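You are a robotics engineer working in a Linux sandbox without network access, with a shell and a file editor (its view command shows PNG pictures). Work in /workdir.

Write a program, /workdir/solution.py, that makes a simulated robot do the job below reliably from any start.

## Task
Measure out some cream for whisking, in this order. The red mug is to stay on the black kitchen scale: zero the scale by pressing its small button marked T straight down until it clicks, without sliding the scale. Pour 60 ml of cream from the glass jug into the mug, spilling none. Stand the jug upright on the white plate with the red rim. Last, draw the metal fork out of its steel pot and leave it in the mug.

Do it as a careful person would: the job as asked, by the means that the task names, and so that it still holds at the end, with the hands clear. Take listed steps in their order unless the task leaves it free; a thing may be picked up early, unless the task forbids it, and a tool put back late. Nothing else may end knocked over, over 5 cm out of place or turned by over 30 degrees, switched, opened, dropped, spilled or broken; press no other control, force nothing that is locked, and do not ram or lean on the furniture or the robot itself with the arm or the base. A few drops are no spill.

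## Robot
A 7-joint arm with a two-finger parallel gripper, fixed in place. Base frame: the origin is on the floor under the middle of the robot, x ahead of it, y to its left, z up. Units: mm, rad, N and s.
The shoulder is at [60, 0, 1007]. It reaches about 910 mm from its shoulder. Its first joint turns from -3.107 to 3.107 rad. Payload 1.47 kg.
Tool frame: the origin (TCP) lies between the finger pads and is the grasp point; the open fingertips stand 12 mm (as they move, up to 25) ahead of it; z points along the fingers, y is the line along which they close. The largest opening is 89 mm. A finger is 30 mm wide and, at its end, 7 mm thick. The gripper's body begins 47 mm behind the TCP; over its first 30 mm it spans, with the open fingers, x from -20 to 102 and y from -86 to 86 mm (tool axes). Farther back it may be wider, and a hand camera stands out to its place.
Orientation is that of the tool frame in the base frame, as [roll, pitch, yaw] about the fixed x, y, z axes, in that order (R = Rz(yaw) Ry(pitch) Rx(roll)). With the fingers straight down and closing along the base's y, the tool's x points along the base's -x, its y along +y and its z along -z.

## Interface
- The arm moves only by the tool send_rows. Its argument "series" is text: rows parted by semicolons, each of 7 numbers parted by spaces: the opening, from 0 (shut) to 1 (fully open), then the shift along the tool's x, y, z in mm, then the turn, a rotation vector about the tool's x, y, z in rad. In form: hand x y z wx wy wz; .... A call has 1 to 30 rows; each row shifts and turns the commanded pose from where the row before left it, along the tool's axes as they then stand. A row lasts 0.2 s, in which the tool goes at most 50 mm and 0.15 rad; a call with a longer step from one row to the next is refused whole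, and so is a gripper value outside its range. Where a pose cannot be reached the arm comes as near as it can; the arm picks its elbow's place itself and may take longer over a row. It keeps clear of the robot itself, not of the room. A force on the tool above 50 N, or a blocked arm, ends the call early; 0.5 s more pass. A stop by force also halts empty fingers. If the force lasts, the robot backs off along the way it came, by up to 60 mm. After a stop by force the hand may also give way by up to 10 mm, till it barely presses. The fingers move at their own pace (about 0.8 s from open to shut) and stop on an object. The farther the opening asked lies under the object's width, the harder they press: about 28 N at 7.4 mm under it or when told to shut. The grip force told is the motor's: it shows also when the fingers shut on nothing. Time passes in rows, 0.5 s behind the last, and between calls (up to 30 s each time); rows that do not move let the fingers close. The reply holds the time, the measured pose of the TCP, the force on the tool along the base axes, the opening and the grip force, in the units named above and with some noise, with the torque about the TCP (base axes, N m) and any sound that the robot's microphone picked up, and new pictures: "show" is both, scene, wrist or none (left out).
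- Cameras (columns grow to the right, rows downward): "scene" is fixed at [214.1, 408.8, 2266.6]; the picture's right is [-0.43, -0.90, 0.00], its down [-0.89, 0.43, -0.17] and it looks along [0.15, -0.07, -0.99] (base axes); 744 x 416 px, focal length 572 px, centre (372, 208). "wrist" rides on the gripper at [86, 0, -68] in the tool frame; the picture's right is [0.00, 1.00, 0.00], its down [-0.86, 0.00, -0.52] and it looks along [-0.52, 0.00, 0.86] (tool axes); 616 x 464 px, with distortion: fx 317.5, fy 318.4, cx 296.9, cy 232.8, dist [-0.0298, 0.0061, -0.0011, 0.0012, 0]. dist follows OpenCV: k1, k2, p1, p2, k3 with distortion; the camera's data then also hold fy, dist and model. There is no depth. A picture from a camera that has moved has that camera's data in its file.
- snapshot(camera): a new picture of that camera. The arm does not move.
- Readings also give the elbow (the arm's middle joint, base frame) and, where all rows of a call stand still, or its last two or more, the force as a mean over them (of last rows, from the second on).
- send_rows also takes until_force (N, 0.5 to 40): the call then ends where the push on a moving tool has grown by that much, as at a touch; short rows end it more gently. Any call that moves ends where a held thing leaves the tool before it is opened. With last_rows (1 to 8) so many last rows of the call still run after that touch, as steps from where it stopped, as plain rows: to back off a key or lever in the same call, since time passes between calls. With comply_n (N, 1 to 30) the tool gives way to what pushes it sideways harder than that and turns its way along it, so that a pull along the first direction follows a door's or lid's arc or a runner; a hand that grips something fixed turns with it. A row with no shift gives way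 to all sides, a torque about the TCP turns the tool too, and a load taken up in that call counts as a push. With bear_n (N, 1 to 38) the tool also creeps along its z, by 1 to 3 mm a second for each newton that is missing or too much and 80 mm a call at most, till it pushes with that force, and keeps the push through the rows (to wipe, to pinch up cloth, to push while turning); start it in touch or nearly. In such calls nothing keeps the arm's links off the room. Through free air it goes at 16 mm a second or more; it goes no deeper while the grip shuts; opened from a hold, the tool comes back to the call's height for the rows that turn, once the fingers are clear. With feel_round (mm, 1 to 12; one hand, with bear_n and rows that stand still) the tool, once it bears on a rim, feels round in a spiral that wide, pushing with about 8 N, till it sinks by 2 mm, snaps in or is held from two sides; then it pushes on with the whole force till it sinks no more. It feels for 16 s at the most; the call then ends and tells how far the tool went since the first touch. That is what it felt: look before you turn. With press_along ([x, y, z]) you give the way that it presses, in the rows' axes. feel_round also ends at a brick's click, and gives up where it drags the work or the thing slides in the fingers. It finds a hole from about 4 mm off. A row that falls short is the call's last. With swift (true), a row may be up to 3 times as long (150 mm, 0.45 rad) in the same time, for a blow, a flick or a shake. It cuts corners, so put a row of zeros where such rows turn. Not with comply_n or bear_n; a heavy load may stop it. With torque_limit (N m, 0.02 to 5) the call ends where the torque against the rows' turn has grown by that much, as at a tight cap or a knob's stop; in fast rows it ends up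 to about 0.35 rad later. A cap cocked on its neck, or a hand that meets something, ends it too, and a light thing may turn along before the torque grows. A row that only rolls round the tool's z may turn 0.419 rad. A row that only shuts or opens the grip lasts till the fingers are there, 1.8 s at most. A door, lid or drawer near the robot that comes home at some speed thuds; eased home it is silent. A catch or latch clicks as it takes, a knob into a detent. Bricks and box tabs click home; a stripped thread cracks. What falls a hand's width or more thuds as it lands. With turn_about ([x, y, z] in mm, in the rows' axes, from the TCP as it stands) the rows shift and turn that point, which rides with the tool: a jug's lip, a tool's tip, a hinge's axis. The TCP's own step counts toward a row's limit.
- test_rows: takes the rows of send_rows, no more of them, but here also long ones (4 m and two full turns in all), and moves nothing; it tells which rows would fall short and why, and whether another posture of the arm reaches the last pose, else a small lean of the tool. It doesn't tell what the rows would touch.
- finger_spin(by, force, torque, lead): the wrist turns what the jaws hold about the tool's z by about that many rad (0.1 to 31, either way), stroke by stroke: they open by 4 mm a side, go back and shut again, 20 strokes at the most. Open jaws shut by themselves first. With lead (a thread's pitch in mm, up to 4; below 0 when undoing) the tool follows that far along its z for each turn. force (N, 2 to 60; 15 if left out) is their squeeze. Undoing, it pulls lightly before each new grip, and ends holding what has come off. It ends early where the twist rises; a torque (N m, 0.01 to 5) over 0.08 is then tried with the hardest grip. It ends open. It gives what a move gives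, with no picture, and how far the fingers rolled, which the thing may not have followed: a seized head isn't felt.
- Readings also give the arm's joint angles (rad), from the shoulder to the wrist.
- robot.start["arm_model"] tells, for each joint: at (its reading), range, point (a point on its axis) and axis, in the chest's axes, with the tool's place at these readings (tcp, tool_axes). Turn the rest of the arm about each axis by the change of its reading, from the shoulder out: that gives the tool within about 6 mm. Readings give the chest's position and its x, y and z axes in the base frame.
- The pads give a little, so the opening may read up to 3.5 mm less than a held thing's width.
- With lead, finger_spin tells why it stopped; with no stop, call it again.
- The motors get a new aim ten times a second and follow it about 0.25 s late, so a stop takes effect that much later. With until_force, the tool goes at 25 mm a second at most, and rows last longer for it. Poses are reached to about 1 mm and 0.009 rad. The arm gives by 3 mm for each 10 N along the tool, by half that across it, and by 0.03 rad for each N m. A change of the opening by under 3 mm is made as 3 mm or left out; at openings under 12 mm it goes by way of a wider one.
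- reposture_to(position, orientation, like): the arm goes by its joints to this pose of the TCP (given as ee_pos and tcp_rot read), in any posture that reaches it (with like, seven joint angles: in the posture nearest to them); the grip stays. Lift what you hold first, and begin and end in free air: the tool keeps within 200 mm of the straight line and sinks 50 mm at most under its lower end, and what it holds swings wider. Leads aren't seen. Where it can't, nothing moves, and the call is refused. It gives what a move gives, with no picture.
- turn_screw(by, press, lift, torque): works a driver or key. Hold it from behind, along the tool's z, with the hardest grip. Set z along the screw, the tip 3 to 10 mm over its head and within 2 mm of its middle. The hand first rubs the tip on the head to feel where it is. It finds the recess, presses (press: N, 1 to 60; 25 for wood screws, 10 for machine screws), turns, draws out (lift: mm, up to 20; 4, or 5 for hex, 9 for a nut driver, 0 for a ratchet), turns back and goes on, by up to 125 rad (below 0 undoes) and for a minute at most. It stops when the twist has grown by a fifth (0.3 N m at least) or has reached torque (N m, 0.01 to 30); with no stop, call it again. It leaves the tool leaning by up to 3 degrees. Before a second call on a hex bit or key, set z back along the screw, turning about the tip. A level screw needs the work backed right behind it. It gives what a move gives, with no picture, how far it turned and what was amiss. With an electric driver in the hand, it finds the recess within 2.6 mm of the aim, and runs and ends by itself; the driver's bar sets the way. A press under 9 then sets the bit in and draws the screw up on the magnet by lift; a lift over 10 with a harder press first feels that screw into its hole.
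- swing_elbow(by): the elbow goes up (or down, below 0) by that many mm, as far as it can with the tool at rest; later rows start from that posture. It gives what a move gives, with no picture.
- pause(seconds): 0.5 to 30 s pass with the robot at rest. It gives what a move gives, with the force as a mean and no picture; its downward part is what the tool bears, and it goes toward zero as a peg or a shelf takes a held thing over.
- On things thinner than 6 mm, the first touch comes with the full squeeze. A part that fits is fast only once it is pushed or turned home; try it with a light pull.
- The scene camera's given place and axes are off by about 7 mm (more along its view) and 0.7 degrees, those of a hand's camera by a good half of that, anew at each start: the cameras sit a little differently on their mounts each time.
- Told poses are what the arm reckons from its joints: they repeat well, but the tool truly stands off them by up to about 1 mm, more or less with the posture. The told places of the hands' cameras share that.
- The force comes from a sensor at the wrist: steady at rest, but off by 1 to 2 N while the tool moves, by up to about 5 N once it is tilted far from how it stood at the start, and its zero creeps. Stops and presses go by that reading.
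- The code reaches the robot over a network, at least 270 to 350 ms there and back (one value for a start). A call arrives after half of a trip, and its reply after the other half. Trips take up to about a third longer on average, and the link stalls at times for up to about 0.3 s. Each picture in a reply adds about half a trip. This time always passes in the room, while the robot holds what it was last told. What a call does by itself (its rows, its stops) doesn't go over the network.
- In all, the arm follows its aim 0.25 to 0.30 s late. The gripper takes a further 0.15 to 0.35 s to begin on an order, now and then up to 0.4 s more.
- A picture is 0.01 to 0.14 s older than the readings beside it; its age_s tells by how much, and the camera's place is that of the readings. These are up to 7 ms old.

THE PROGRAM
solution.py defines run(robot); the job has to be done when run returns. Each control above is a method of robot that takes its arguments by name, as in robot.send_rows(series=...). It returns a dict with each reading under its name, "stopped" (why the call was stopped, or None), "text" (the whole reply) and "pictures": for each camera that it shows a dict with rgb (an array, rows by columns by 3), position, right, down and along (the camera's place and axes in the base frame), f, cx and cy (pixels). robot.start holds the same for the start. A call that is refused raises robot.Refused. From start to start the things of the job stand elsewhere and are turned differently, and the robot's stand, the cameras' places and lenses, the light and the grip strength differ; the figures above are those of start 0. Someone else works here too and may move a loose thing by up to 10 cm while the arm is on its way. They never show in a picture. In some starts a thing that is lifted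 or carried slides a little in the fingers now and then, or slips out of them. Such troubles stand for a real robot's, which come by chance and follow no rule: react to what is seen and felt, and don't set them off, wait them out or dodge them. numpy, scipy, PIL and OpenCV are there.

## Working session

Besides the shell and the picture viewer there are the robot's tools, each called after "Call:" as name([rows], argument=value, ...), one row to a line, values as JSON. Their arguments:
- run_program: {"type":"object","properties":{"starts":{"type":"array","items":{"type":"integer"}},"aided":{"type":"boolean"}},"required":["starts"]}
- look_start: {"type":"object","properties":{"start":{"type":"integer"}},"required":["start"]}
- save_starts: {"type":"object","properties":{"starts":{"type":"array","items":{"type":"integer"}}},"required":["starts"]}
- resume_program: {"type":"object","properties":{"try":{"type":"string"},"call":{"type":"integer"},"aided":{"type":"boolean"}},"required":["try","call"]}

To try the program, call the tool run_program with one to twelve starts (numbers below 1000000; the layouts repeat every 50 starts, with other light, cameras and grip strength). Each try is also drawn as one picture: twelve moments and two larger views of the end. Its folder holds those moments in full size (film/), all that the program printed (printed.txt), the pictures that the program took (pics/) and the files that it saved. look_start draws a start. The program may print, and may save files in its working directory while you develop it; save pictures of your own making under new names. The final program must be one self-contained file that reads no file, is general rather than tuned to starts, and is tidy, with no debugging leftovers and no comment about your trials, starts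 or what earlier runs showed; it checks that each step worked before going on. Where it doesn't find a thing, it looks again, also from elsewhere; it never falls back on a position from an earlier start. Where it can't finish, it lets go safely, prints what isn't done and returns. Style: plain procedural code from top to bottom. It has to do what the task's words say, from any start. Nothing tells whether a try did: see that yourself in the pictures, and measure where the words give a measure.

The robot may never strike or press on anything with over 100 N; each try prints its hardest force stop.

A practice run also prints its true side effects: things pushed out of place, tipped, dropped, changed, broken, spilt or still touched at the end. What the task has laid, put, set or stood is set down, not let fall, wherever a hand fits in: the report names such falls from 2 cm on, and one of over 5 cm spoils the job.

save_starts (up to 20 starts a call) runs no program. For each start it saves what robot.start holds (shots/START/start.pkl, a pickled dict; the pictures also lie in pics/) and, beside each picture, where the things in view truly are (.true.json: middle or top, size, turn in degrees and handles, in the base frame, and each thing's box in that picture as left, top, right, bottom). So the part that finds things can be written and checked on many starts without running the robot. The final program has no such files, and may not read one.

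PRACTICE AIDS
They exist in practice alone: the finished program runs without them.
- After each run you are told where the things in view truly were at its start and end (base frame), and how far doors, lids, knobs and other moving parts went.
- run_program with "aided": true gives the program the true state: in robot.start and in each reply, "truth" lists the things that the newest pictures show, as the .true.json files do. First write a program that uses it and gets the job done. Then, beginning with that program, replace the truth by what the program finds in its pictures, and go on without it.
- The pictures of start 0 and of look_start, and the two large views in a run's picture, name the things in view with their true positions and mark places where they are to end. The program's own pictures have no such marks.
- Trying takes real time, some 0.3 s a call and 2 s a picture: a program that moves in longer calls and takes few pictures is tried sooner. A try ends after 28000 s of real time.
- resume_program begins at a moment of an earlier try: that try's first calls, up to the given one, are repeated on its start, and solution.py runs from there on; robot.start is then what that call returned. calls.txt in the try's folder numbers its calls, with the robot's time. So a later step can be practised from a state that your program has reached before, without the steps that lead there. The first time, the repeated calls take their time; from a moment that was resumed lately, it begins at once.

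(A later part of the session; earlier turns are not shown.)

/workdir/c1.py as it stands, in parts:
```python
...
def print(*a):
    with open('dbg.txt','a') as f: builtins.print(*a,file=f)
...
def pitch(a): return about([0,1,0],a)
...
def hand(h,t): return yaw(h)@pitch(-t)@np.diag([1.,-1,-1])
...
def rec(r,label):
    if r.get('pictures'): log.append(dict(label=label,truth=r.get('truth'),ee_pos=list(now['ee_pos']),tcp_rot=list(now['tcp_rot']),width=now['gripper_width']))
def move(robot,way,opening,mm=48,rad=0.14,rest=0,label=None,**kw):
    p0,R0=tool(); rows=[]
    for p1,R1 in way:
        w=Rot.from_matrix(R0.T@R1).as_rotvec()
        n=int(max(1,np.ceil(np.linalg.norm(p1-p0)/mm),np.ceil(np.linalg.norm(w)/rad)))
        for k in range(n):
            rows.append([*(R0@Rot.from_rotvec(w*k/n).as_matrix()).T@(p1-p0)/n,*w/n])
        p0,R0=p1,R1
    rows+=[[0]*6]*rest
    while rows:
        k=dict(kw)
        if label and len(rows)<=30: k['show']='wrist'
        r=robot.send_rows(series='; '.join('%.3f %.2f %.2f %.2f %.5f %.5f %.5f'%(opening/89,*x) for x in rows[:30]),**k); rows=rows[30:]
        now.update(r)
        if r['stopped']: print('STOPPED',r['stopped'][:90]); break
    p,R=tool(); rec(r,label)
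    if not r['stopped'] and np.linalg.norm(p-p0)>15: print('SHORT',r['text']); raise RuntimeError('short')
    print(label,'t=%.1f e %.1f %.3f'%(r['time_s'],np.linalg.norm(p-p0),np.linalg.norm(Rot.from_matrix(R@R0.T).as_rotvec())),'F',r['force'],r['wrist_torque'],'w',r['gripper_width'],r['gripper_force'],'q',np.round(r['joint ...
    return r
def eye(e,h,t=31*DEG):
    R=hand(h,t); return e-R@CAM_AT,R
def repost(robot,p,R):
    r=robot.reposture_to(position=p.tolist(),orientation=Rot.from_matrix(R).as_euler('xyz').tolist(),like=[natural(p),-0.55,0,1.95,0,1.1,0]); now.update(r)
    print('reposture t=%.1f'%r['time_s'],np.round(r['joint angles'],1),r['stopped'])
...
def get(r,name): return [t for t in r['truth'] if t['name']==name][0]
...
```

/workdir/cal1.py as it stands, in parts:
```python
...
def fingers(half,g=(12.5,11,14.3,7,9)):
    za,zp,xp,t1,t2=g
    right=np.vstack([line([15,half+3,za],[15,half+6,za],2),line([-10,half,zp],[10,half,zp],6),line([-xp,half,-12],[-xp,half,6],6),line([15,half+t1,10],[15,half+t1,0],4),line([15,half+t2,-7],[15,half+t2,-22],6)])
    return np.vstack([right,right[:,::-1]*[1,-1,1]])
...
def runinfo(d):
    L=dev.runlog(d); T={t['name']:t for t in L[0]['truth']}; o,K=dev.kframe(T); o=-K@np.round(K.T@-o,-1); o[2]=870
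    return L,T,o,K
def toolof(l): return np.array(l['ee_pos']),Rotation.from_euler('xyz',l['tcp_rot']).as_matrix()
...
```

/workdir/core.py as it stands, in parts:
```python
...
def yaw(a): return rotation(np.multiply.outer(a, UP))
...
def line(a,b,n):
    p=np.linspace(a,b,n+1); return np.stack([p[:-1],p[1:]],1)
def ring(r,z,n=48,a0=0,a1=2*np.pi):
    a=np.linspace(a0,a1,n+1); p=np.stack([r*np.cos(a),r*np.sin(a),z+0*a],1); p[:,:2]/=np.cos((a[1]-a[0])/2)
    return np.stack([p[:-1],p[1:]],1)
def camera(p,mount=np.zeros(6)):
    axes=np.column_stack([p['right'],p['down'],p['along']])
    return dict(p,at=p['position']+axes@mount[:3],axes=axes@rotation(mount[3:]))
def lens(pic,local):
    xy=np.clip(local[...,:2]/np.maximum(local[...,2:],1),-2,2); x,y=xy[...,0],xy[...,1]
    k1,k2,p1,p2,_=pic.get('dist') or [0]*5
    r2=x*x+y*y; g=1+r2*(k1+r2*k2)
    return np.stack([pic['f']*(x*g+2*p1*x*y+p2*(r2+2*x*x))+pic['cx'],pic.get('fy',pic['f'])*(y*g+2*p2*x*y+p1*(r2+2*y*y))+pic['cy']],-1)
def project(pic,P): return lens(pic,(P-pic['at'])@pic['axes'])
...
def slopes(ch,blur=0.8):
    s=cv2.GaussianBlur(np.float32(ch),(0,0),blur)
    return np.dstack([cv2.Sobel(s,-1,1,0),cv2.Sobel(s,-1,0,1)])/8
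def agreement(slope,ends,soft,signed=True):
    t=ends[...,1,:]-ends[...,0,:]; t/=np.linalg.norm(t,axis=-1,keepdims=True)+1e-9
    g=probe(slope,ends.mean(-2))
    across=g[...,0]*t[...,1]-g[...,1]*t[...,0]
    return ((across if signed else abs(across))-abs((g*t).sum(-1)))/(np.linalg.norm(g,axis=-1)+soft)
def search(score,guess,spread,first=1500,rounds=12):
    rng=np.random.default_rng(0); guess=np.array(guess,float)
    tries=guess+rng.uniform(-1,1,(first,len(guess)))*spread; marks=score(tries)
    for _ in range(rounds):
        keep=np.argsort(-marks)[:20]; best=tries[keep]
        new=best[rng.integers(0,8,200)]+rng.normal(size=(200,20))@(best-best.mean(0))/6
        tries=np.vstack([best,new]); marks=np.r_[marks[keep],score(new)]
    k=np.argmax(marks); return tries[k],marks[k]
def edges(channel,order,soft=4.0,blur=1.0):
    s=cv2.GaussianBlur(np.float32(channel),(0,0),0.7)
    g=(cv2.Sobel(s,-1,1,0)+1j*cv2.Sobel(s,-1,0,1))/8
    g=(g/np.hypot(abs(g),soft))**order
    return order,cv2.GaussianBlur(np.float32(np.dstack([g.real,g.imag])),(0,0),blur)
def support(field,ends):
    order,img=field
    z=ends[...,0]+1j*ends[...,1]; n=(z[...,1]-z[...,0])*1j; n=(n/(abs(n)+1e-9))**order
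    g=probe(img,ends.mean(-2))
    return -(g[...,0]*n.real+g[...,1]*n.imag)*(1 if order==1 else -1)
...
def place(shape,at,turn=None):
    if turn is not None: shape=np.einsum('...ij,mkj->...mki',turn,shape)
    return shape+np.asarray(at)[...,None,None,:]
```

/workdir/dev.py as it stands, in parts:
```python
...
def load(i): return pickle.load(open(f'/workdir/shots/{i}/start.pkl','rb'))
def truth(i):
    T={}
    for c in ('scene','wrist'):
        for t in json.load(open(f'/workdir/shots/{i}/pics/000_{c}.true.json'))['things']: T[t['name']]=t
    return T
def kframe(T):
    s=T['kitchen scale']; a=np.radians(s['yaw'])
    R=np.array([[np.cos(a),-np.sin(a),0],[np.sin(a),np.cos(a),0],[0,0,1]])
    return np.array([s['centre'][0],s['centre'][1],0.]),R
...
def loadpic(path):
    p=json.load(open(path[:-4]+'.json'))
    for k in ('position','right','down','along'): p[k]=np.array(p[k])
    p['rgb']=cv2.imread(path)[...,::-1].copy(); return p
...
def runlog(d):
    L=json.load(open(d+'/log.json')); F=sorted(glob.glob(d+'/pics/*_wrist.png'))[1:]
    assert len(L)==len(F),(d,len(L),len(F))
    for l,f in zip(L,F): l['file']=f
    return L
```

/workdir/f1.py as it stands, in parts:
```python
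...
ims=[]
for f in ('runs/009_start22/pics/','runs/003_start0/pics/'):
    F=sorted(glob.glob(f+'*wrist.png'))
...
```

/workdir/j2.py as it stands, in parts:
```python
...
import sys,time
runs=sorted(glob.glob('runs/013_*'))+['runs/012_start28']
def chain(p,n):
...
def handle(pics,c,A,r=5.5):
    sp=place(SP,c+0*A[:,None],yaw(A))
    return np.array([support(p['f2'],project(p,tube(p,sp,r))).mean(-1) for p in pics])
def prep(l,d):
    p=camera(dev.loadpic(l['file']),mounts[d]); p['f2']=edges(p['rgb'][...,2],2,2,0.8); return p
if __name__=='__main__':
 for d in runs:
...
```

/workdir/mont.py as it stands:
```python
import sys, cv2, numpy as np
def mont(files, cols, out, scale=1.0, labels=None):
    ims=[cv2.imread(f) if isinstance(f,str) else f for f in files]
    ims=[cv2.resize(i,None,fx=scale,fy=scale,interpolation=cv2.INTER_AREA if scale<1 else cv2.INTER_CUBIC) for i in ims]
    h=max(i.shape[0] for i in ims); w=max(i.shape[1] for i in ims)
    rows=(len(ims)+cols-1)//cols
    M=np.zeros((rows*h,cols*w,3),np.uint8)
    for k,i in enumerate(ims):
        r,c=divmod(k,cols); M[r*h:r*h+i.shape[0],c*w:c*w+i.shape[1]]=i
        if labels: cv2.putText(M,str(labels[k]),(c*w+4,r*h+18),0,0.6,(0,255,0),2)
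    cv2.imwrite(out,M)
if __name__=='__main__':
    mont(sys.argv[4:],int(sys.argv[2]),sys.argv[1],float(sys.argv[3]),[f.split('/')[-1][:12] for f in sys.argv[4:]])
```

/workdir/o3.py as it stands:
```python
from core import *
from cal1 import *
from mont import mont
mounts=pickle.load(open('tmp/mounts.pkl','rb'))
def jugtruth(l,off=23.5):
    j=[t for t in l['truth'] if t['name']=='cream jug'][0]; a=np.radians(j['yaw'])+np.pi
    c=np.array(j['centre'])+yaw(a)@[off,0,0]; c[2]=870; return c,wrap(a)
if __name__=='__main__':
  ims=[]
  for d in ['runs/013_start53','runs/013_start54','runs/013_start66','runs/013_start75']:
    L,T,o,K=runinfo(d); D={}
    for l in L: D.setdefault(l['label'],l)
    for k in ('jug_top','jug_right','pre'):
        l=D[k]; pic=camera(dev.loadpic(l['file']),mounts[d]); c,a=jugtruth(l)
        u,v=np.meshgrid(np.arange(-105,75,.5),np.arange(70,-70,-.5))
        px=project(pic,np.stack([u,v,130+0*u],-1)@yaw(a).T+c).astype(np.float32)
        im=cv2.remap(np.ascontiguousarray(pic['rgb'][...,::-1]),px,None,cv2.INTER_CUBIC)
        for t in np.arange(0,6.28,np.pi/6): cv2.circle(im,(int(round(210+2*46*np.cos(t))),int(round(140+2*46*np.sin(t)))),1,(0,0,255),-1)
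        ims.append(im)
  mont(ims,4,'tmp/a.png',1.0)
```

```bash
cd /workdir; cat > j3.py <<'E'
from j2 import *
from c1 import hand
from mont import mont
G=hand(0,55*DEG); g=np.array([-76.5,0,100.])
RIM=np.vstack([ring(r,130,60) for r in (44.6,47.4)])
def jug_in_hand(p,R,X):
    J=R@G.T@pitch(X[...,3]); return p+X[...,:3]@(R@G.T).T-J@g,J
def fit(pic,p,R,x0=np.zeros(4)):
    def sc(X):
        c,J=jug_in_hand(p,R,X); return support(pic['f2'],project(pic,place(RIM,c,J))).mean(-1)-0.0004*(X[:,:3]**2).sum(1)
    return search(sc,x0,[4,1.5,4,12*DEG],2500)
if __name__=='__main__':
  d='runs/012_start28'; L,T,o,K=runinfo(d)
  for l in L:
    if l['width']>13 or l['width']<10 or l['label'][-2:]=='.5' or l['label'] in ('pour%d.0'%k for k in range(51,70,2)): continue
    pic=prep(l,d); p,R=toolof(l); t0=time.time(); x,m=fit(pic,p,R); c,J=jug_in_hand(p,R,x)
    j=[t for t in l['truth'] if t['name']=='cream jug'][0]
    print(l['label'].ljust(9),x[:3].round(1),'%.1f deg %.2f'%(x[3]/DEG,m),'err',(c+J@[-22.5,0,65]-j['centre']).round(1),'tilt %.1f %d'%(np.arccos(J[2,2])/DEG,j['tilt']),'%.2fs'%(time.time()-t0))
  from xlib import CAM_R
  for d in ('runs/009_start22','runs/009_start35'):
    F=sorted(glob.glob(d+'/pics/*_wrist.png')); 
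    def tl(raw):
        R=np.column_stack([raw['right'],raw['down'],raw['along']])@CAM_R.T; R=Rotation.from_matrix(R).as_matrix(); return raw['position']-R@[86.3,0,-67.1],R
    raw=dev.loadpic(F[1]); pic=camera(raw); p,R=tl(raw); Fi=((fingers(44.4,(11.7,11.2,14.2,7.6,8.8))@R.T+p)-pic['at'])@pic['axes']; sl=slopes(pic['rgb'][...,1])
    x,m=search(lambda X:agreement(sl,lens(pic,Fi-X[:,None,None]),15).mean(-1),[0,0,0],[8,8,12]); mount=np.r_[x,0,0,0]; print(d,x)
    for f in F[6:35:2]+F[31:35]:
        raw=dev.loadpic(f); pic=camera(raw,mount); pic['f2']=edges(pic['rgb'][...,2],2,2,0.8); p,R=tl(raw); x,m=fit(pic,p,R)
        print(f[-13:-10],x[:3].round(1),'%.1f deg %.2f'%(x[3]/DEG,m))
E
time python3 j3.py
```

```text
held      [0.6 0.4 1.4] 0.2 deg 0.67 err [-0.1  0.6  0.2] tilt 0.2 0 0.90s
lifted    [1.  0.  1.1] -0.3 deg 0.65 err [0.5 0.  0.4] tilt 20.2 20 0.35s
near      [ 1.  -0.2  1. ] -0.2 deg 0.68 err [0.6 0.2 0.2] tilt 19.5 19 0.35s
pour40    [ 0.8 -0.6  1.4] -0.1 deg 0.64 err [ 0.3 -0.1  0.1] tilt 39.7 40 0.36s
pour46.0  [ 1.3 -0.6  1.4] -0.1 deg 0.65 err [ 0.9 -0.2  0.2] tilt 45.9 46 0.35s
pour50.0  [ 1.1 -0.7  1.2] -0.2 deg 0.66 err [ 1.1 -0.7 -0.4] tilt 49.9 50 0.35s
pour56.0  [ 1.2 -0.8  1.4] -0.2 deg 0.63 err [ 1.4 -0.4  0.1] tilt 55.5 55 0.38s
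pour58.0  [ 1.4 -1.1  1.5] -0.2 deg 0.59 err [ 0.9 -0.4 -0.2] tilt 57.7 58 0.73s
pour60.0  [ 1.5 -1.2  1.4] -0.2 deg 0.56 err [ 1.3 -0.6 -0.1] tilt 59.6 59 0.43s
pour62.0  [ 1.5 -1.2  1.7] -0.0 deg 0.57 err [ 1.3 -0.3 -0.1] tilt 61.9 62 0.40s
pour64.0  [ 1.1 -1.2  1.5] -0.2 deg 0.57 err [ 0.9 -0.7  0.2] tilt 63.8 63 0.46s
pour66.0  [ 1.2 -1.7  1.5] -0.1 deg 0.60 err [ 1.1 -0.4 -0.3] tilt 65.8 65 0.43s
pour68.0  [ 1.2 -1.7  1.1] -0.4 deg 0.53 err [ 0.7 -0.8 -0.3] tilt 67.7 67 0.47s
after     [ 0.5 -1.4  0.8] -0.3 deg 0.68 err [ 0.1 -0.2 -0.2] tilt 20.2 20 0.46s
plate0    [ 1.  -1.1  0.9] -0.2 deg 0.52 err [ 1.1 -0.4  0.1] tilt 20.0 20 0.36s
plate1    [ 0.9 -0.8  1.3] -0.1 deg 0.57 err [ 0.4  0.  -0.2] tilt 19.9 20 0.39s
plate2    [ 0.8 -1.1  0.8] -0.3 deg 0.50 err [ 0.2 -0.6 -0.2] tilt 0.2 1 0.36s
plate3    [ 0.9 -1.1  1.2] -0.1 deg 0.49 err [ 0.1 -0.5  0.7] tilt 0.3 1 0.34s
runs/009_start22 [2.36687764 0.44417918 7.05700928]
017 [0.7 0.3 1.4] -0.2 deg 0.54
020 [0.6 0.  1.6] -0.4 deg 0.57
023 [0.6 0.  1.6] -0.4 deg 0.63
026 [0.9 0.  1.2] -0.6 deg 0.62
029 [0.8 0.  1.3] -0.6 deg 0.62
031 [0.8 0.  1.2] -0.6 deg 0.58
034 [0.9 0.1 1.1] -0.7 deg 0.54
036 [0.7 0.2 1.4] -0.5 deg 0.54
039 [0.8 0.1 1.2] -0.6 deg 0.53
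041 [ 1.2 -0.   0.6] -0.9 deg 0.51
043 [0.8 0.1 1.3] -0.6 deg 0.53
046 [0.8 0.1 1.3] -0.6 deg 0.51
048 [0.6 0.  1.5] -0.4 deg 0.57
053 [-1.4 -0.1 -2.2] 3.9 deg 0.52
057 [-6.4 -2.4 -4.6] 9.8 deg 0.09
051 [1.6 0.2 0.2] 5.1 deg 0.48
053 [-1.4 -0.1 -2.2] 3.9 deg 0.52
054 [-1.9 -0.3 -3.2] 3.2 deg 0.54
057 [-6.4 -2.4 -4.6] 9.8 deg 0.09
runs/009_start35 [-0.79097701  1.71181634  0.04369197]
017 [ 1.6 -1.1  1.6] 0.2 deg 0.61
020 [ 1.4 -0.7  2.2] 0.2 deg 0.59
023 [ 1.5 -0.5  1.9] 0.0 deg 0.69
026 [ 1.4 -0.6  2.1] 0.1 deg 0.70
029 [ 1.5 -0.7  1.9] 0.0 deg 0.73
031 [ 1.5 -0.6  2. ] 0.0 deg 0.70
034 [ 1.9 -0.6  1.2] -0.3 deg 0.64
036 [ 1.7 -0.5  1.5] -0.2 deg 0.63
039 [ 1.6 -0.6  1.8] 0.0 deg 0.62
041 [ 1.4 -0.5  2.1] 0.1 deg 0.61
043 [ 1.2 -0.6  2.5] 0.3 deg 0.55
046 [ 1.3 -0.5  2.3] 0.2 deg 0.58
048 [ 1.3 -0.7  2.2] 0.2 deg 0.64
053 [ 1.6 -0.8  1.7] -0.0 deg 0.51
057 [-5.9 -1.8 -3.7] 13.1 deg 0.11
051 [ 2. -1.  1.] -0.4 deg 0.53
053 [ 1.6 -0.8  1.7] -0.0 deg 0.51
054 [ 1.6 -0.7  1.6] 0.1 deg 0.51
057 [-5.9 -1.8 -3.7] 13.1 deg 0.11
real	0m25.897s
user	0m23.433s
sys	0m2.807s
```

```bash
cd /workdir; cat > k1.py <<'E'
from j2 import *
from mont import mont
def rectify(pic,o,eu,ev,ur,vr,step):
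    u,v=np.meshgrid(np.arange(*ur,step),np.arange(vr[1],vr[0],-step))
    return cv2.remap(np.ascontiguousarray(pic['rgb'][...,::-1]),project(pic,o+u[...,None]*eu+v[...,None]*ev).astype(np.float32),None,cv2.INTER_CUBIC)
if __name__=='__main__':
  ims=[]
  for d in ('runs/013_start53','runs/013_start66','runs/013_start74'):
    L,T,o,K=runinfo(d); D={l['label']:l for l in L}
    f=[t for t in D['fork_pre']['truth'] if t['name']=='fork'][0]; a=np.radians(f['yaw']); t=np.radians(f['tilt']-90); ax=yaw(a)@[np.sin(t),0,np.cos(t)]; tip=np.array(f['centre'])+ax*97.5
    for k in ('pot_front','pot_top','fork_pre','fork_pre2'):
        im=rectify(prep(D[k],d),tip,yaw(a)@[0,1,0],ax,(-30,30),(-110,20),.25)
        for y in range(-100,1,20): cv2.circle(im,(120,int((20-y)*4)),1,(0,0,255),-1)
        for x in (-12,12): cv2.circle(im,(120+4*x,80),1,(0,0,255),-1)
        ims.append(im)
  mont(ims,12,'tmp/a.png',0.55)
  a=cv2.imread('tmp/a.png')
  L,T,o,K=runinfo('runs/013_start66'); D={l['label']:l for l in L}
  b=[cv2.imread(D[k]['file']) for k in ('pot_front','pot_top')]
  pl=np.array(T['dessert plate']['centre'],float); pl[2]=895
  im=rectify(prep(D['over2'],'runs/013_start66'),pl,K[:,0],K[:,1],(-110,110),(-110,110),.5)
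  for t in np.arange(0,6.28,np.pi/12): cv2.circle(im,(int(round(220+2*93*np.cos(t))),int(round(220+2*93*np.sin(t)))),1,(0,255,0),-1)
  mont(b+[im],3,'tmp/b.png',0.8); b=cv2.imread('tmp/b.png'); w=max(a.shape[1],b.shape[1])
  cv2.imwrite('tmp/a.png',np.vstack([cv2.copyMakeBorder(x,0,0,0,w-x.shape[1],0) for x in (a,b)]))
E
python3 k1.py
```

```text
(no output)
```

View /workdir/tmp/a.png

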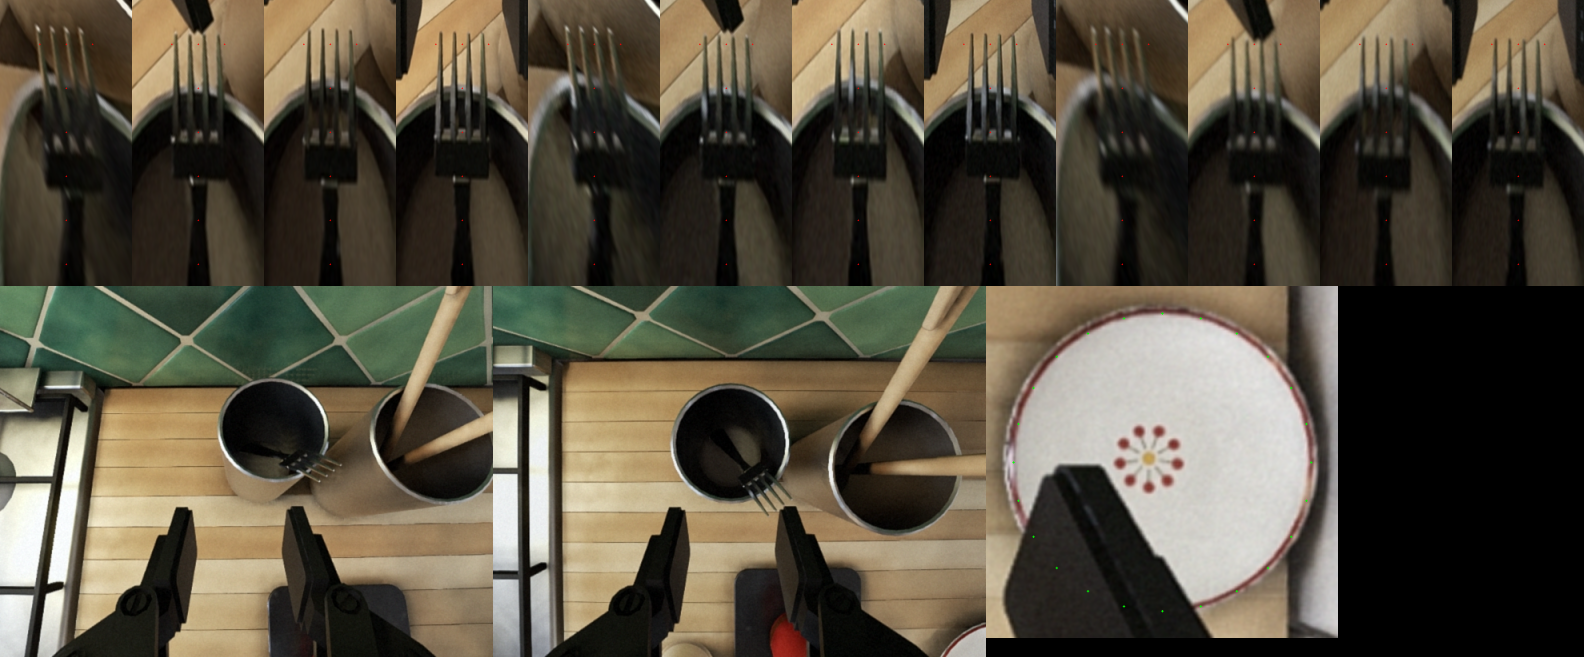

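```bash
cd /workdir; python3 - <<'E'
import pickle,numpy as np,cv2
C=pickle.load(open('tmp/crops.pkl','rb'))
V=[300,300,301,303,308,314,320,325,332,338,344,350,356,362,369,374,379,387,393,398,403,410,416,422,427,433,434]
N=[np.clip((np.percentile(c[14:100,14:240],75)-c.astype(float))/(np.percentile(c[14:100,14:240],75)-np.percentile(c[14:100,14:240],3)),0,1).astype(np.float32) for c in C]
G={d:[] for d in range(10)}
for n,v in zip(N[1:],V[1:]):
    for k,ch in enumerate(str(v)):
        u,w=np.meshgrid((np.arange(36)-17.5)*11.12/36,(np.arange(48)-23.5)*11.12/36)
        G[int(ch)].append(cv2.remap(n,np.float32((u-20+k*11.12+32)*4),np.float32((14-2.1+w)*4),cv2.INTER_LINEAR))
A=[cv2.resize(np.mean(G[d],0),(9,12),interpolation=cv2.INTER_AREA) for d in range(10)]
for r in range(12): print(' '.join(''.join('#' if x>.68 else '+' if x>.3 else '.' for x in a[r]) for a in A))
from dev import *
for i in range(40):
    s=load(i); p=np.array(s['ee_pos']); o,K=kframe(truth(i))
    print('%d: r%.0f h%.0f z%.0f (%.0f)'%(i,np.hypot(p[0]-60,p[1]),np.degrees(np.arctan2(p[1],p[0]-60)),p[2],np.degrees(np.arctan2(o[1],o[0]-60))),end=' ')
print({k:v for k,v in s['pictures']['wrist'].items() if k!='rgb'})
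E
```

```text
..++#+... ...+++... ..++#++.. ..++#+... ....+++.. .+++++++. ...++++.. ++++++++. ..+++++.. ..++#+...
.+#####.. ..####... .+#####+. .######+. ....###.. .######+. .+#####+. +#######. .######+. .######..
.##+.+#+. .##+##... +##+.+##. +##..+##. ...+###.. .##...... .##+.+##. .....+##. +##..+##. +##..+##.
+##...##. .+.+##... .++...##. .+...+##. ..+#+##.. .##...... .##...... .....##+. +##...##. +#+...##.
+##...##. ...+##... .....+##. .....+#+. ..##.##.. .##+##+.. +#+.++... ....+#+.. .##+.+#+. +#+...##.
+#+...##. ...+##... ....+##+. ...###+.. .+#..##.. +#######. +######+. ....##... ..####+.. +##..+##.
+#+...##. ...+##... ...+##+.. ...+###+. +#+..##.. .++..+##. +##+.+##. ...+#+... .##++##+. .#######.
+##...##. ...+##... ..+##+... .....+##. ##+++##+. ......##+ +##...##+ ...##.... +##...##. ..+++.##.
.##...##. ...+##... .+##..... +++...##. ######### .+....##+ +##...##. ..+##.... +#+...##+ ......##.
.##+.+#+. ...+##... +##+..... +##..+##. .....##+. +##..+##. .##+.+##. ..+#+.... +##...##. .##..##+.
.+#####.. .#######+ +#######. .######+. .....##.. .######+. .+#####+. ..##+.... .######+. .+#####..
...+++... .+++++++. ++++++++. ..+++++.. .....++.. ..++++... ...++++.. ..+++.... ..++#++.. ..++++...
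0: r264 h21 z1301 (45) 1: r373 h76 z1231 (39) 2: r434 h65 z1228 (45) 3: r345 h42 z1288 (39) 4: r323 h97 z1270 (45) 5: r269 h35 z1298 (51) 6: r414 h37 z1219 (51) 7: r370 h93 z1223 (45) 8: r260 h3 z1285 (51) 9: r333 h-10 z1237 (40) 10: r353 h56 z1250 (45) 11: r261 h-1 z1308 (45) 12: r387 h90 z1220 (45) 13: r301 h77 z1294 (45) 14: r422 h70 z1217 (45) 15: r342 h-37 z1264 (1) 16: r316 h92 z1296 (45) 17: r450 h82 z1192 (39) 18: r344 h11 z1228 (39) 19: r353 h53 z1235 (51) 20: r264 h23 z1313 (39) 21: r279 h50 z1287 (45) 22: r392 h75 z1231 (45) 23: r269 h35 z1322 (39) 24: r395 h37 z1192 (1) 25: r315 h90 z1263 (45) 26: r373 h32 z1227 (51) 27: r334 h19 z1266 (45) 28: r261 h7 z1280 (45) 29: r339 h31 z1268 (45) 30: r270 h36 z1290 (51) 31: r345 h43 z1260 (39) 32: r333 h57 z1272 (51) 33: r405 h87 z1224 (51) 34: r318 h48 z1192 (51) 35: r359 h61 z1285 (51) 36: r332 h6 z1222 (51) 37: r285 h58 z1314 (51) 38: r263 h21 z1292 (45) 39: r302 h18 z1236 (45) {'position': array([ 259.3,   95.1, 1303. ]), 'right': array([0.0015, 1.    , 0.0015]), 'down': array([ 0.8548, -0.0021,  0.5191]), 'along': array([ 5.191e-01,  6.000e-04, -8.548e-01]), 'f': 317.5, 'cx': 296.9, 'cy': 232.8, 'fy': 318.4, 'dist': array([-0.0298,  0.0061, -0.0011,  0.0012,  0.    ]), 'model': 'radial', 'age_s': 0.129}
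```

```bash
cd /workdir; cat > sol.py <<'E'
"""Zero the scale, pour 60 ml of cream into the mug, stand the jug on the plate, put the fork in the mug.

Things are found by fitting their outlines to the edges in the hand camera's pictures, and the
cream is measured by reading the scale's display. Lengths are in mm, angles in rad.
A place is a pair (point on the counter, heading); a pose is a pair (point, axes).
"""
import cv2
import numpy as np
from scipy.spatial.transform import Rotation

DEG = np.pi / 180
UP = np.array([0.0, 0.0, 1.0])
OPEN = 89.0
SHOULDER = np.array([60.0, 0.0, 1007.0])

WANTED = 60.0                               # grams; cream weighs 1 g per ml
GRAMS_PER_DEGREE = 12.0                     # what one more degree of tilt lets out of the jug

# The scale's axes: x to the right along its display, y away from it, z up from the counter.
DISPLAY = np.array([0.0, -85.4, 18.3])
BUTTON = np.array([54.5, -86.0, 21.0])
MUG_TOP = 110.0
PLATE_WELL = 8.0

# The jug's axes: z up from the middle of its foot, x away from its handle.
JUG_RADIUS, JUG_TOP, JUG_FOOT = 46.0, 130.0, 39.0
HANDLE_CORNER = np.array([-76.5, 0.0, 100.0])   # pads that span this corner keep the jug from swinging
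GRASP_TILT = 55 * DEG
CARRY_TILT = 20 * DEG                       # leaning forward eases the jug's twist on the pads
POUR_HEADING = 32 * DEG                     # from the scale's x axis
POUR_ROLL = 30 * DEG                        # pouring a little over the side leaves the display in view

POT_TOP = 150.0
FORK_LENGTH = 195.0
FORK_LEAN = 28 * DEG
FORK_TIP = np.array([55.0, 0.0, 180.0])     # from the pot's foot, x the way that the fork leans

DIGIT_PITCH = 11.12
DIGITS = """
..++#+... ...+++... ..++#++.. ..++#+... ....+++.. .+++++++. ...++++.. ++++++++. ..+++++.. ..++#+...
.+#####.. ..####... .+#####+. .######+. ....###.. .######+. .+#####+. +#######. .######+. .######..
.##+.+#+. .##+##... +##+.+##. +##..+##. ...+###.. .##...... .##+.+##. .....+##. +##..+##. +##..+##.
+##...##. .+.+##... .++...##. .+...+##. ..+#+##.. .##...... .##...... .....##+. +##...##. +#+...##.
+##...##. ...+##... .....+##. .....+#+. ..##.##.. .##+##+.. +#+.++... ....+#+.. .##+.+#+. +#+...##.
+#+...##. ...+##... ....+##+. ...###+.. .+#..##.. +#######. +######+. ....##... ..####+.. +##..+##.
+#+...##. ...+##... ...+##+.. ...+###+. +#+..##.. .++..+##. +##+.+##. ...+#+... .##++##+. .#######.
+##...##. ...+##... ..+##+... .....+##. ##+++##+. ......##+ +##...##+ ...##.... +##...##. ..+++.##.
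.##...##. ...+##... .+##..... +++...##. ######### .+....##+ +##...##. ..+##.... +#+...##+ ......##.
.##+.+#+. ...+##... +##+..... +##..+##. .....##+. +##..+##. .##+.+##. ..+#+.... +##...##. .##..##+.
.+#####.. .#######+ +#######. .######+. .....##.. .######+. .+#####+. ..##+.... .######+. .+#####..
...+++... .+++++++. ++++++++. ..+++++.. .....++.. ..++++... ...++++.. ..+++.... ..++#++.. ..++++...
"""

now = {}        # the arm's latest readings, the hand camera's mount, and how the jug sits in the grip


class Trouble(Exception):
    """A step did not come out as it should."""


def require(condition, complaint):
    if not condition:
        raise Trouble(complaint)


# ---------------------------------------------------------------- geometry

def yaw(angle):
    return Rotation.from_rotvec(np.multiply.outer(angle, UP)).as_matrix()


def pitch(angle):
    return Rotation.from_rotvec(np.multiply.outer(angle, [0.0, 1.0, 0.0])).as_matrix()


def wrap(angle):
    return (angle + np.pi) % (2 * np.pi) - np.pi


def bearing(point, origin=SHOULDER):
    return np.arctan2(point[1] - origin[1], point[0] - origin[0])


def beside(place, offset):
    return place[0] + yaw(place[1]) @ offset


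def within(place, point):
    return (point - place[0]) @ yaw(place[1])


def hand(heading, tilt):
    """Tool axes with the fingers swung up from straight down by tilt, the camera in front."""
    return yaw(heading) @ pitch(-tilt) @ np.diag([1.0, -1.0, -1.0])


def chain(corners, pieces):
    """An outline through these corners, as short segments. Its brighter side is on the left."""
    corners = np.array(corners, float)
    points = np.linspace(corners[:-1], corners[1:], pieces + 1, axis=1)
    return np.stack([points[:, :-1], points[:, 1:]], 2).reshape(-1, 2, 3)


def ring(radius, height, pieces=48):
    return chain(yaw(np.linspace(0, 2 * np.pi, pieces + 1)) @ [radius / np.cos(np.pi / pieces), 0, height], 1)


def oblong(middle, x, y, pieces):
    return chain([[-x, -y, 0], [x, -y, 0], [x, y, 0], [-x, y, 0], [-x, -y, 0]], pieces) + middle


def put(outline, points, axes=None):
    """The outline at one pose or at many."""
    if axes is not None:
        outline = outline @ np.swapaxes(axes, -1, -2)[..., None, :, :]
    return outline + points[..., None, None, :]


def level(xy):
    return np.concatenate([xy[..., :2], 0 * xy[..., :1]], -1)


def grid(place, xs, ys, step):
    x, y = np.meshgrid(np.arange(*xs, step), np.arange(*ys, step))
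    return np.column_stack([x.ravel(), y.ravel(), 0 * x.ravel()]) @ yaw(place[1]).T + place[0]


def peaks(points, marks, count, apart):
    found = []
    for k in np.argsort(-marks):
        if len(found) < count and all(np.linalg.norm(points[k] - other) > apart for other in found):
            found.append(points[k])
    return found


# ---------------------------------------------------------------- pictures and outline fitting

def camera(picture, shift=(0, 0, 0)):
    axes = np.column_stack([picture["right"], picture["down"], picture["along"]])
    return {"rgb": np.float32(picture["rgb"]), "at": picture["position"] + axes @ shift, "axes": axes,
            "focal": np.array([picture["f"], picture.get("fy", picture["f"])]),
            "centre": np.array([picture["cx"], picture["cy"]]),
            "dist": np.zeros(5) if picture.get("dist") is None else np.array(picture["dist"])}


def project(pic, points):
    local = np.float32((points - pic["at"]) @ pic["axes"])
    depth = np.maximum(local[..., 2], 1)
    x, y = np.clip(local[..., 0] / depth, -2, 2), np.clip(local[..., 1] / depth, -2, 2)
    k1, k2, p1, p2, _ = np.float32(pic["dist"])
    r2 = x * x + y * y
    gain = 1 + r2 * (k1 + r2 * k2) + 2 * (p1 * y + p2 * x)
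    return np.stack([x * gain + p2 * r2, y * gain + p1 * r2], -1) * pic["focal"] + pic["centre"]


def probe(image, pixels):
    values = cv2.remap(image, np.float32(pixels).reshape(-1, pixels.shape[-2], 2), None, cv2.INTER_LINEAR)
    return values.reshape(pixels.shape[:-1] + image.shape[2:])


def smooth(image, pixels):
    return cv2.GaussianBlur(image, (0, 0), pixels)


def edges(channel, faint, blur=0.8, either_way=False):
    """The directions of a channel's edges; those under `faint` levels a pixel count for little."""
    channel = smooth(channel, 0.7)
    slope = (cv2.Sobel(channel, -1, 1, 0) + 1j * cv2.Sobel(channel, -1, 0, 1)) / 8
    power = 2 if either_way else 1
    slope = (slope / np.hypot(abs(slope), faint)) ** power
    return smooth(np.float32(np.dstack([slope.real, slope.imag])), blur), power


def support(pic, field, outline):
    """How well each segment of the outline lies on an edge, from -1 to 1."""
    directions, power = field
    ends = project(pic, outline)
    along = ends[..., 1, :] - ends[..., 0, :]
    normal = along[..., 1] - 1j * along[..., 0]
    normal = (normal / (abs(normal) + 1e-9)) ** power
    found = probe(directions, (ends[..., 0, :] + ends[..., 1, :]) / 2)
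    return found[..., 0] * normal.real + found[..., 1] * normal.imag


def search(mark, slack, first=1200, rounds=10):
    """The offsets, about within the slack, that get the best mark, and that mark."""
    chance = np.random.default_rng(0)
    tries = chance.uniform(-1, 1, (first, len(slack))) * slack
    tries[0] = 0
    marks = mark(tries)
    for _ in range(rounds):
        keep = np.argsort(-marks)[:20]
        best = tries[keep]
        more = best[chance.integers(0, 8, 150)] + chance.normal(size=(150, 20)) @ (best - best.mean(0)) / 6
        tries, marks = np.vstack([best, more]), np.concatenate([marks[keep], mark(more)])
    return tries[np.argmax(marks)], marks.max()


def slide(pic, field, outline, guess, slack):
    """Where on the counter, near the guess, the outline fits best, and how well."""
    shift, mark = search(lambda x: support(pic, field, put(outline, guess + level(x))).mean(-1), [slack, slack],
                         first=int(200 + slack ** 2))
    return guess + level(shift), mark


def redness(pic):
    red, green = pic["rgb"][..., 0], pic["rgb"][..., 1]
    return 200 * (red - green) / (red + green + 20)


def glass_edges(pic):
    return edges(pic["rgb"][..., 2], 2, either_way=True)


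# ---------------------------------------------------------------- the arm

def tool():
    return np.array(now["ee_pos"], float), Rotation.from_euler("xyz", now["tcp_rot"]).as_matrix()


def steer(robot, way, opening, mm=45, rad=0.13, rest=0, start=None, **options):
    """Send the tool through the poses of the way, in rows of at most mm and rad. True unless stopped."""
    point, axes = start or tool()
    rows = []
    for next_point, next_axes in way:
        shift, turn = next_point - point, Rotation.from_matrix(axes.T @ next_axes).as_rotvec()
        count = int(max(np.linalg.norm(shift) / mm, np.linalg.norm(turn) / rad)) + 1
        for k in range(count):
            rows.append([*shift @ axes @ Rotation.from_rotvec(turn * k / count).as_matrix() / count, *turn / count])
        point, axes = next_point, next_axes
    rows += [[0] * 6] * rest
    for k in range(0, len(rows), 30):
        series = "; ".join("%.3f %.2f %.2f %.2f %.5f %.5f %.5f" % (opening / OPEN, *row) for row in rows[k:k + 30])
        now["heard"] = None
        now.update(robot.send_rows(series=series, **options))
        if now["stopped"]:
            return False
    return True


def move(robot, way, opening, **options):
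    """Steer through free air, and make sure of arriving."""
    require(steer(robot, way, opening, **options), "the hand was stopped on its way")
    point, axes = tool()
    astray = Rotation.from_matrix(axes.T @ way[-1][1]).magnitude()
    require(np.linalg.norm(point - way[-1][0]) < 12 and astray < 0.08, "a pose is out of reach")


def fingers_to(robot, opening):
    steer(robot, [], opening, rest=4)
    return now["gripper_width"]


def in_reach(point, axes):
    return np.linalg.norm(point - 290 * axes[:, 2] - SHOULDER) < 690


def viewpoint(eye, heading, ahead=0.0):
    """The tool's pose that has the camera at the eye, looking down or by an angle ahead."""
    axes = hand(heading, 31 * DEG + ahead)
    return eye - axes @ now["camera_at"], axes


def straighten_arm(robot, pose):
    """Go to a pose near by with the elbow up and the wrist unwound, which leaves the joints most room."""
    try:
        now.update(robot.reposture_to(position=pose[0].tolist(),
                                      orientation=Rotation.from_matrix(pose[1]).as_euler("xyz").tolist(),
                                      like=[float(bearing(pose[0])), -0.55, 0, 1.95, 0, 1.1, 0]))
    except robot.Refused:
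        move(robot, [pose], now["gripper_width"])


def look(robot):
    """A picture from the hand camera, with the tool's pose at that moment."""
    picture = robot.snapshot(camera="wrist")["pictures"]["wrist"]
    pic = camera(picture, now["camera_shift"])
    axes = Rotation.from_matrix(pic["axes"] @ now["camera_axes"].T).as_matrix()
    pic["tool"] = picture["position"] - axes @ now["camera_at"], axes
    return pic


def look_from(robot, eye, heading, ahead=0.0):
    move(robot, [viewpoint(eye, heading, ahead)], OPEN)
    return look(robot)


def overview(robot, place, offset, ahead=0.0):
    """Rise clear of everything and look at the counter from this offset to the place."""
    pose = viewpoint(beside(place, offset), place[1] + 90 * DEG, ahead)
    point, axes = tool()
    clear = min(pose[0][2], place[0][2] + 280)
    if point[2] < clear - 10:
        steer(robot, [(np.array([point[0], point[1], clear]), axes)], now["gripper_width"])
    straighten_arm(robot, pose)
    if now["gripper_width"] < OPEN - 3:
        fingers_to(robot, OPEN)
    return look(robot)


def calibrate_camera(robot):
    """The open fingers' outline shows how far the camera sits off its given place."""
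    pic = look(robot)
    y = now["gripper_width"] / 2
    finger = np.vstack([chain([[15, y + 3, 11.7], [15, y + 6, 11.7]], 2),
                        chain([[-10, y, 11.2], [10, y, 11.2]], 6),
                        chain([[-14.2, y, -12], [-14.2, y, 6]], 6),
                        chain([[15, y + 7.6, 10], [15, y + 7.6, 0]], 4),
                        chain([[15, y + 8.8, -7], [15, y + 8.8, -22]], 6)])
    both = put(np.vstack([finger, finger[:, ::-1] * [1, -1, 1]]), *pic["tool"])
    field = edges(pic["rgb"][..., 1], 12)
    shift, mark = search(lambda x: support(pic, field, put(both, -x @ pic["axes"].T)).mean(-1), [8, 8, 13], 6000, 14)
    require(mark > 0.35, "the fingers do not show clearly enough to place the camera")
    now["camera_shift"] = now["camera_shift"] + shift


# ---------------------------------------------------------------- the scale and the mug

def display_outline():
    return oblong(DISPLAY, 30.3, 12.3, 6)


def fit_scale(pic, guess, slack):
    """Fit display and body; slack holds mm sideways, the share of the distance, and the turn."""
    field = edges(pic["rgb"][..., 1], 20)
    outline = np.vstack([display_outline(), oblong([0, 0, 17], 85, 110, 6)[:, ::-1]])
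    display = beside(guess, DISPLAY)

    def poses(x):
        axes = yaw(guess[1] + x[..., 3])
        return display + level(x) + (display - pic["at"]) * x[..., 2:3] - axes @ DISPLAY, axes

    x, mark = search(lambda x: support(pic, field, put(outline, *poses(x))).mean(-1), [slack[0], *slack], rounds=14)
    return (poses(x)[0], guess[1] + x[3]), mark


def spot_scale(pic):
    """The scale's place, found by its display, a light oblong on black, or None."""
    green = smooth(pic["rgb"][..., 1], 0.6)
    guesses = []
    for threshold in (110, 80, 140, 55):
        for contour in cv2.findContours(np.uint8(green > threshold), cv2.RETR_LIST, cv2.CHAIN_APPROX_SIMPLE)[0]:
            if cv2.contourArea(contour) < 80:
                continue
            flat = cv2.undistortPoints(np.float32((contour - pic["centre"]) / pic["focal"]), np.eye(3), pic["dist"])
            rays = np.insert(flat[:, 0], 2, 1, axis=1) @ pic["axes"].T
            if rays[:, 2].max() > -0.2:
                continue
            cast = np.float32(1000 * rays[:, :2] / -rays[:, 2:])
            middle, (length, width), angle = cv2.minAreaRect(cast)
            if length < width:
                length, width, angle = width, length, angle + 90
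            if not 1.8 * width < length < 3.3 * width or cv2.contourArea(cast) < 0.6 * length * width:
                continue
            display = pic["at"] + np.array([*middle, -1000]) * 60 / length
            for heading in (angle * DEG, angle * DEG + np.pi):
                guess = display - yaw(heading) @ DISPLAY, heading
                body = project(pic, put(oblong([0, 0, 18], 72, 80, 5), guess[0], yaw(heading))[:, 0])
                known = any(np.linalg.norm(level(guess[0] - other[0])) < 40 for other in guesses)
                if 0 < np.median(probe(green, body)) < threshold and not known:
                    guesses.append(guess)
    fits = [fit_scale(pic, guess, [3, 0.08, 4 * DEG]) for guess in guesses[:12]]
    scale, mark = max(fits, key=lambda fit: fit[1], default=(None, 0))
    return scale if mark > 0.25 else None


def read_display(pic, scale):
    """The grams that the display shows, or None if no clear number is seen there."""
    green = np.ascontiguousarray(pic["rgb"][..., 1])
    axes = yaw(scale[1])
    at, mark = slide(pic, edges(green, 30), display_outline() @ axes.T, scale[0], 10)
    if mark < 0.2:
        return None
    rows = [line.split() for line in DIGITS.strip().splitlines()]
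    glyphs = [np.float32([["#+.".index(dot) for dot in row[digit]] for row in rows]) for digit in range(10)]
    glyphs = [smooth(cv2.resize(glyph, None, fx=3, fy=3), 1.0) for glyph in glyphs]
    x, y = np.meshgrid(np.arange(-16, 17), np.arange(20.5, -21, -1))
    cell = np.dstack([x, y, 0 * x]) * DIGIT_PITCH / 27 + DISPLAY + [0, 2.1, 0]
    for count in (3, 2, 1):
        number = ""
        for k in range(count):
            middle = (k - (count - 1) / 2 - 0.8) * DIGIT_PITCH
            patch = probe(green, project(pic, (cell + [middle, 0, 0]) @ axes.T + at))
            marks = [cv2.matchTemplate(patch, glyph, cv2.TM_CCOEFF_NORMED).max() for glyph in glyphs]
            if max(marks) > 0.75:
                number += str(np.argmax(marks))
        if len(number) == count:
            return int(number)
    return None


def find_scale(robot):
    """Find the scale roughly, in the first pictures or by looking round, and calibrate the camera over it."""
    scale = None
    for picture in robot.start["pictures"].values():
        scale = scale or spot_scale(camera(picture))
    point, axes = tool()
    heading = bearing(scale[0] if scale else point)
    lookout = SHOULDER + yaw(heading) @ [380, 0, 270]
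    steer(robot, [(lookout, axes)], OPEN)
    for pan in (0, -45, 45, -90, 90):
        if scale is None:
            straighten_arm(robot, (lookout, hand(heading + pan * DEG, 40 * DEG)))
            scale = spot_scale(look(robot))
    require(scale, "the scale is not to be seen")
    for sideways in (0, 40, -40):
        overview(robot, scale, [sideways, -20, 500], 6 * DEG)
        try:
            calibrate_camera(robot)
            return scale
        except Trouble:
            continue
    raise Trouble("the hand camera could not be calibrated")


def survey_scale(robot, scale):
    """Measure the scale and the mug from close by, wherever they stand now; the hand ends over the display."""
    for offset in ([0, -20, 500], [-100, -60, 480], [100, -60, 480]):
        rough = spot_scale(overview(robot, scale, offset, 6 * DEG))
        if rough is None:
            continue
        pic = look_from(robot, beside(rough, [0, -40, 360]), rough[1] + 90 * DEG)
        scale, mark = fit_scale(pic, rough, [6, 0.04, 2 * DEG])
        mug, mug_mark = slide(pic, edges(-redness(pic), 6, 1.2), ring(37, MUG_TOP), scale[0], 60)
        if mark > 0.4 and mug_mark > 0.5:
            return scale, mug, pic
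    raise Trouble("the scale with the mug on it is not to be seen")


def find_button(pic, scale):
    """The top of the button that is marked T, or None."""
    letter = chain([[-1, 2.6, 0], [-1, -4.7, 0], [1, -4.7, 0], [1, 2.6, 0], [4, 2.6, 0], [4, 4.7, 0],
                    [-4, 4.7, 0], [-4, 2.6, 0], [-1, 2.6, 0]], 2)
    button, mark = slide(pic, edges(pic["rgb"][..., 1], 10), letter @ yaw(scale[1]).T, beside(scale, BUTTON), 12)
    return button if mark > 0.2 else None


def zero_scale(robot, scale):
    """Press the T button with the shut fingertips till it clicks, and see that the display shows 0."""
    scale, mug, pic = survey_scale(robot, scale)
    button = find_button(pic, scale)
    require(button is not None, "the T button is not to be seen")
    down = hand(scale[1], 0)
    move(robot, [(button + 150 * UP, hand(scale[1] + 45 * DEG, 10 * DEG)), (button + 120 * UP, down)], 0)
    move(robot, [(button + 60 * UP, down)], 0, mm=25)
    button = find_button(look(robot), scale)
    require(button is not None, "the T button has moved")
    move(robot, [(button + 33 * UP, down)], 0, mm=15, rest=1)
    steer(robot, [(button + 14 * UP, down)], 0, mm=1.5, until_force=5)
    clicked = "click" in str(now["heard"])
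    move(robot, [(button + 190 * UP, down)], 0)
    pic = look_from(robot, beside(scale, [0, -60, 320]), scale[1] + 90 * DEG)
    require(clicked, "the T button did not click")
    require(read_display(pic, scale) == 0, "the display does not show 0")
    return scale


# ---------------------------------------------------------------- the plate

def find_plate(pic, guess, slack):
    """The middle of the red-rimmed white plate within the slack of the guess, or None."""
    red = smooth(redness(pic), 1.0)
    spokes = ring(1, 0, 32)[:, 0]

    def mark(points):
        inside, *band = [probe(red, project(pic, points[:, None] + spokes * radius + 24 * UP))
                         for radius in (80, 90, 92.5, 95)]
        return (np.clip(np.max(band, 0) - inside, 0, 25) / 25 * np.clip(2 - abs(inside) / 12, 0, 1)).mean(-1)

    points = grid((guess, 0), (-slack, slack), (-slack, slack), 5.0)
    best = points[np.argmax(mark(points))]
    field = edges(-red, 3, 2.5)
    plate, fit = slide(pic, field, ring(90, 24), best, 8)
    return plate if fit > 0.15 else None


def survey_plate(robot, scale):
    for offset in ([100, -60, 500], [0, -100, 520], [-100, -60, 500]):
        plate = find_plate(overview(robot, scale, offset), beside(scale, [2 * offset[0], 0, 0]), 260)
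        if plate is not None:
            return plate
    raise Trouble("the plate is not to be seen")


# ---------------------------------------------------------------- the jug

def rim_outline():
    return np.vstack([ring(JUG_RADIUS - 1.3, JUG_TOP), ring(JUG_RADIUS + 1.3, JUG_TOP)])


def spot_jug(pic, scale):
    """The likeliest spots for the jug: a pale round patch of cream under a ring of glass."""
    red, blue = smooth(pic["rgb"][..., 0], 1.2), smooth(pic["rgb"][..., 2], 1.2)
    pale = np.minimum(2 * blue - red, blue)
    points = grid(scale, (-340, 340), (-220, 220), 4.0)
    cream = np.vstack([ring(26, 60, 8), ring(12, 60, 4), ring(20, 30, 4)])
    inner = np.sort(probe(pale, project(pic, points[:, None] + cream[:, 0])))[:, 2]
    outer = np.sort(probe(pale, project(pic, points[:, None] + ring(68, 40, 16)[:, 0])))[:, 10]
    contrast = (inner - outer) / np.percentile(blue, 90)
    keep = np.argsort(-contrast)[:1500]
    points, field = points[keep], edges(pale, 3, 1.5)
    surface = np.max([np.sort(support(pic, field, put(ring(39, height, 24), points)))[:, :16].mean(-1)
                      for height in (45, 55, 65, 75)], 0)
    rim = support(pic, glass_edges(pic), put(ring(JUG_RADIUS, JUG_TOP, 32), points)).mean(-1)
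    return peaks(points, 3 * np.minimum(contrast[keep], 0.2) + surface + rim, 2, 60)


def fit_handle(pics, foot, headings):
    """The heading at which the handle's two outlines show best in these pictures, and how well."""
    spine = chain([[-50, 0, 115.5], [-57, 0, 116], [-66, 0, 113], [-74, 0, 104], [-79, 0, 87], [-77, 0, 68],
                   [-72, 0, 54], [-63, 0, 43]], 3)
    spine = put(spine, foot, yaw(headings))
    marks = 0
    for pic in pics:
        side = np.cross(spine[..., 1, :] - spine[..., 0, :], spine[..., 0, :] - pic["at"])[..., None, :]
        side *= 5.5 / np.linalg.norm(side, axis=-1, keepdims=True)
        marks = marks + support(pic, glass_edges(pic), np.concatenate([spine + side, spine - side], 1)).mean(-1)
    return headings[np.argmax(marks)], marks.max() / len(pics)


def find_jug(robot, scale):
    """The jug's place: its rim is measured from straight above, its handle from three sides."""
    away = scale[1] + 90 * DEG
    for offset in ([-180, -50, 500], [0, -90, 520], [-120, 40, 480], [120, -50, 500]):
        for spot in spot_jug(overview(robot, scale, offset), scale):
            top = look_from(robot, spot + 340 * UP, away)
            foot, mark = slide(top, glass_edges(top), rim_outline(), spot, 40)
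            white = probe(top["rgb"][..., 1].copy(), project(top, foot + ring(15, 60, 8)[:, 0]))
            if mark < 0.42 or np.median(white) < np.median(top["rgb"][..., 1]) * 0.8:
                continue
            inward = yaw(bearing(scale[0], foot))[:, 0]
            pics = [top, look_from(robot, foot - 80 * yaw(scale[1])[:, 0] + 340 * UP, away),
                    look_from(robot, foot + 100 * inward + 340 * UP, away)]
            heading, mark = fit_handle(pics, foot, np.arange(-180, 180) * DEG)
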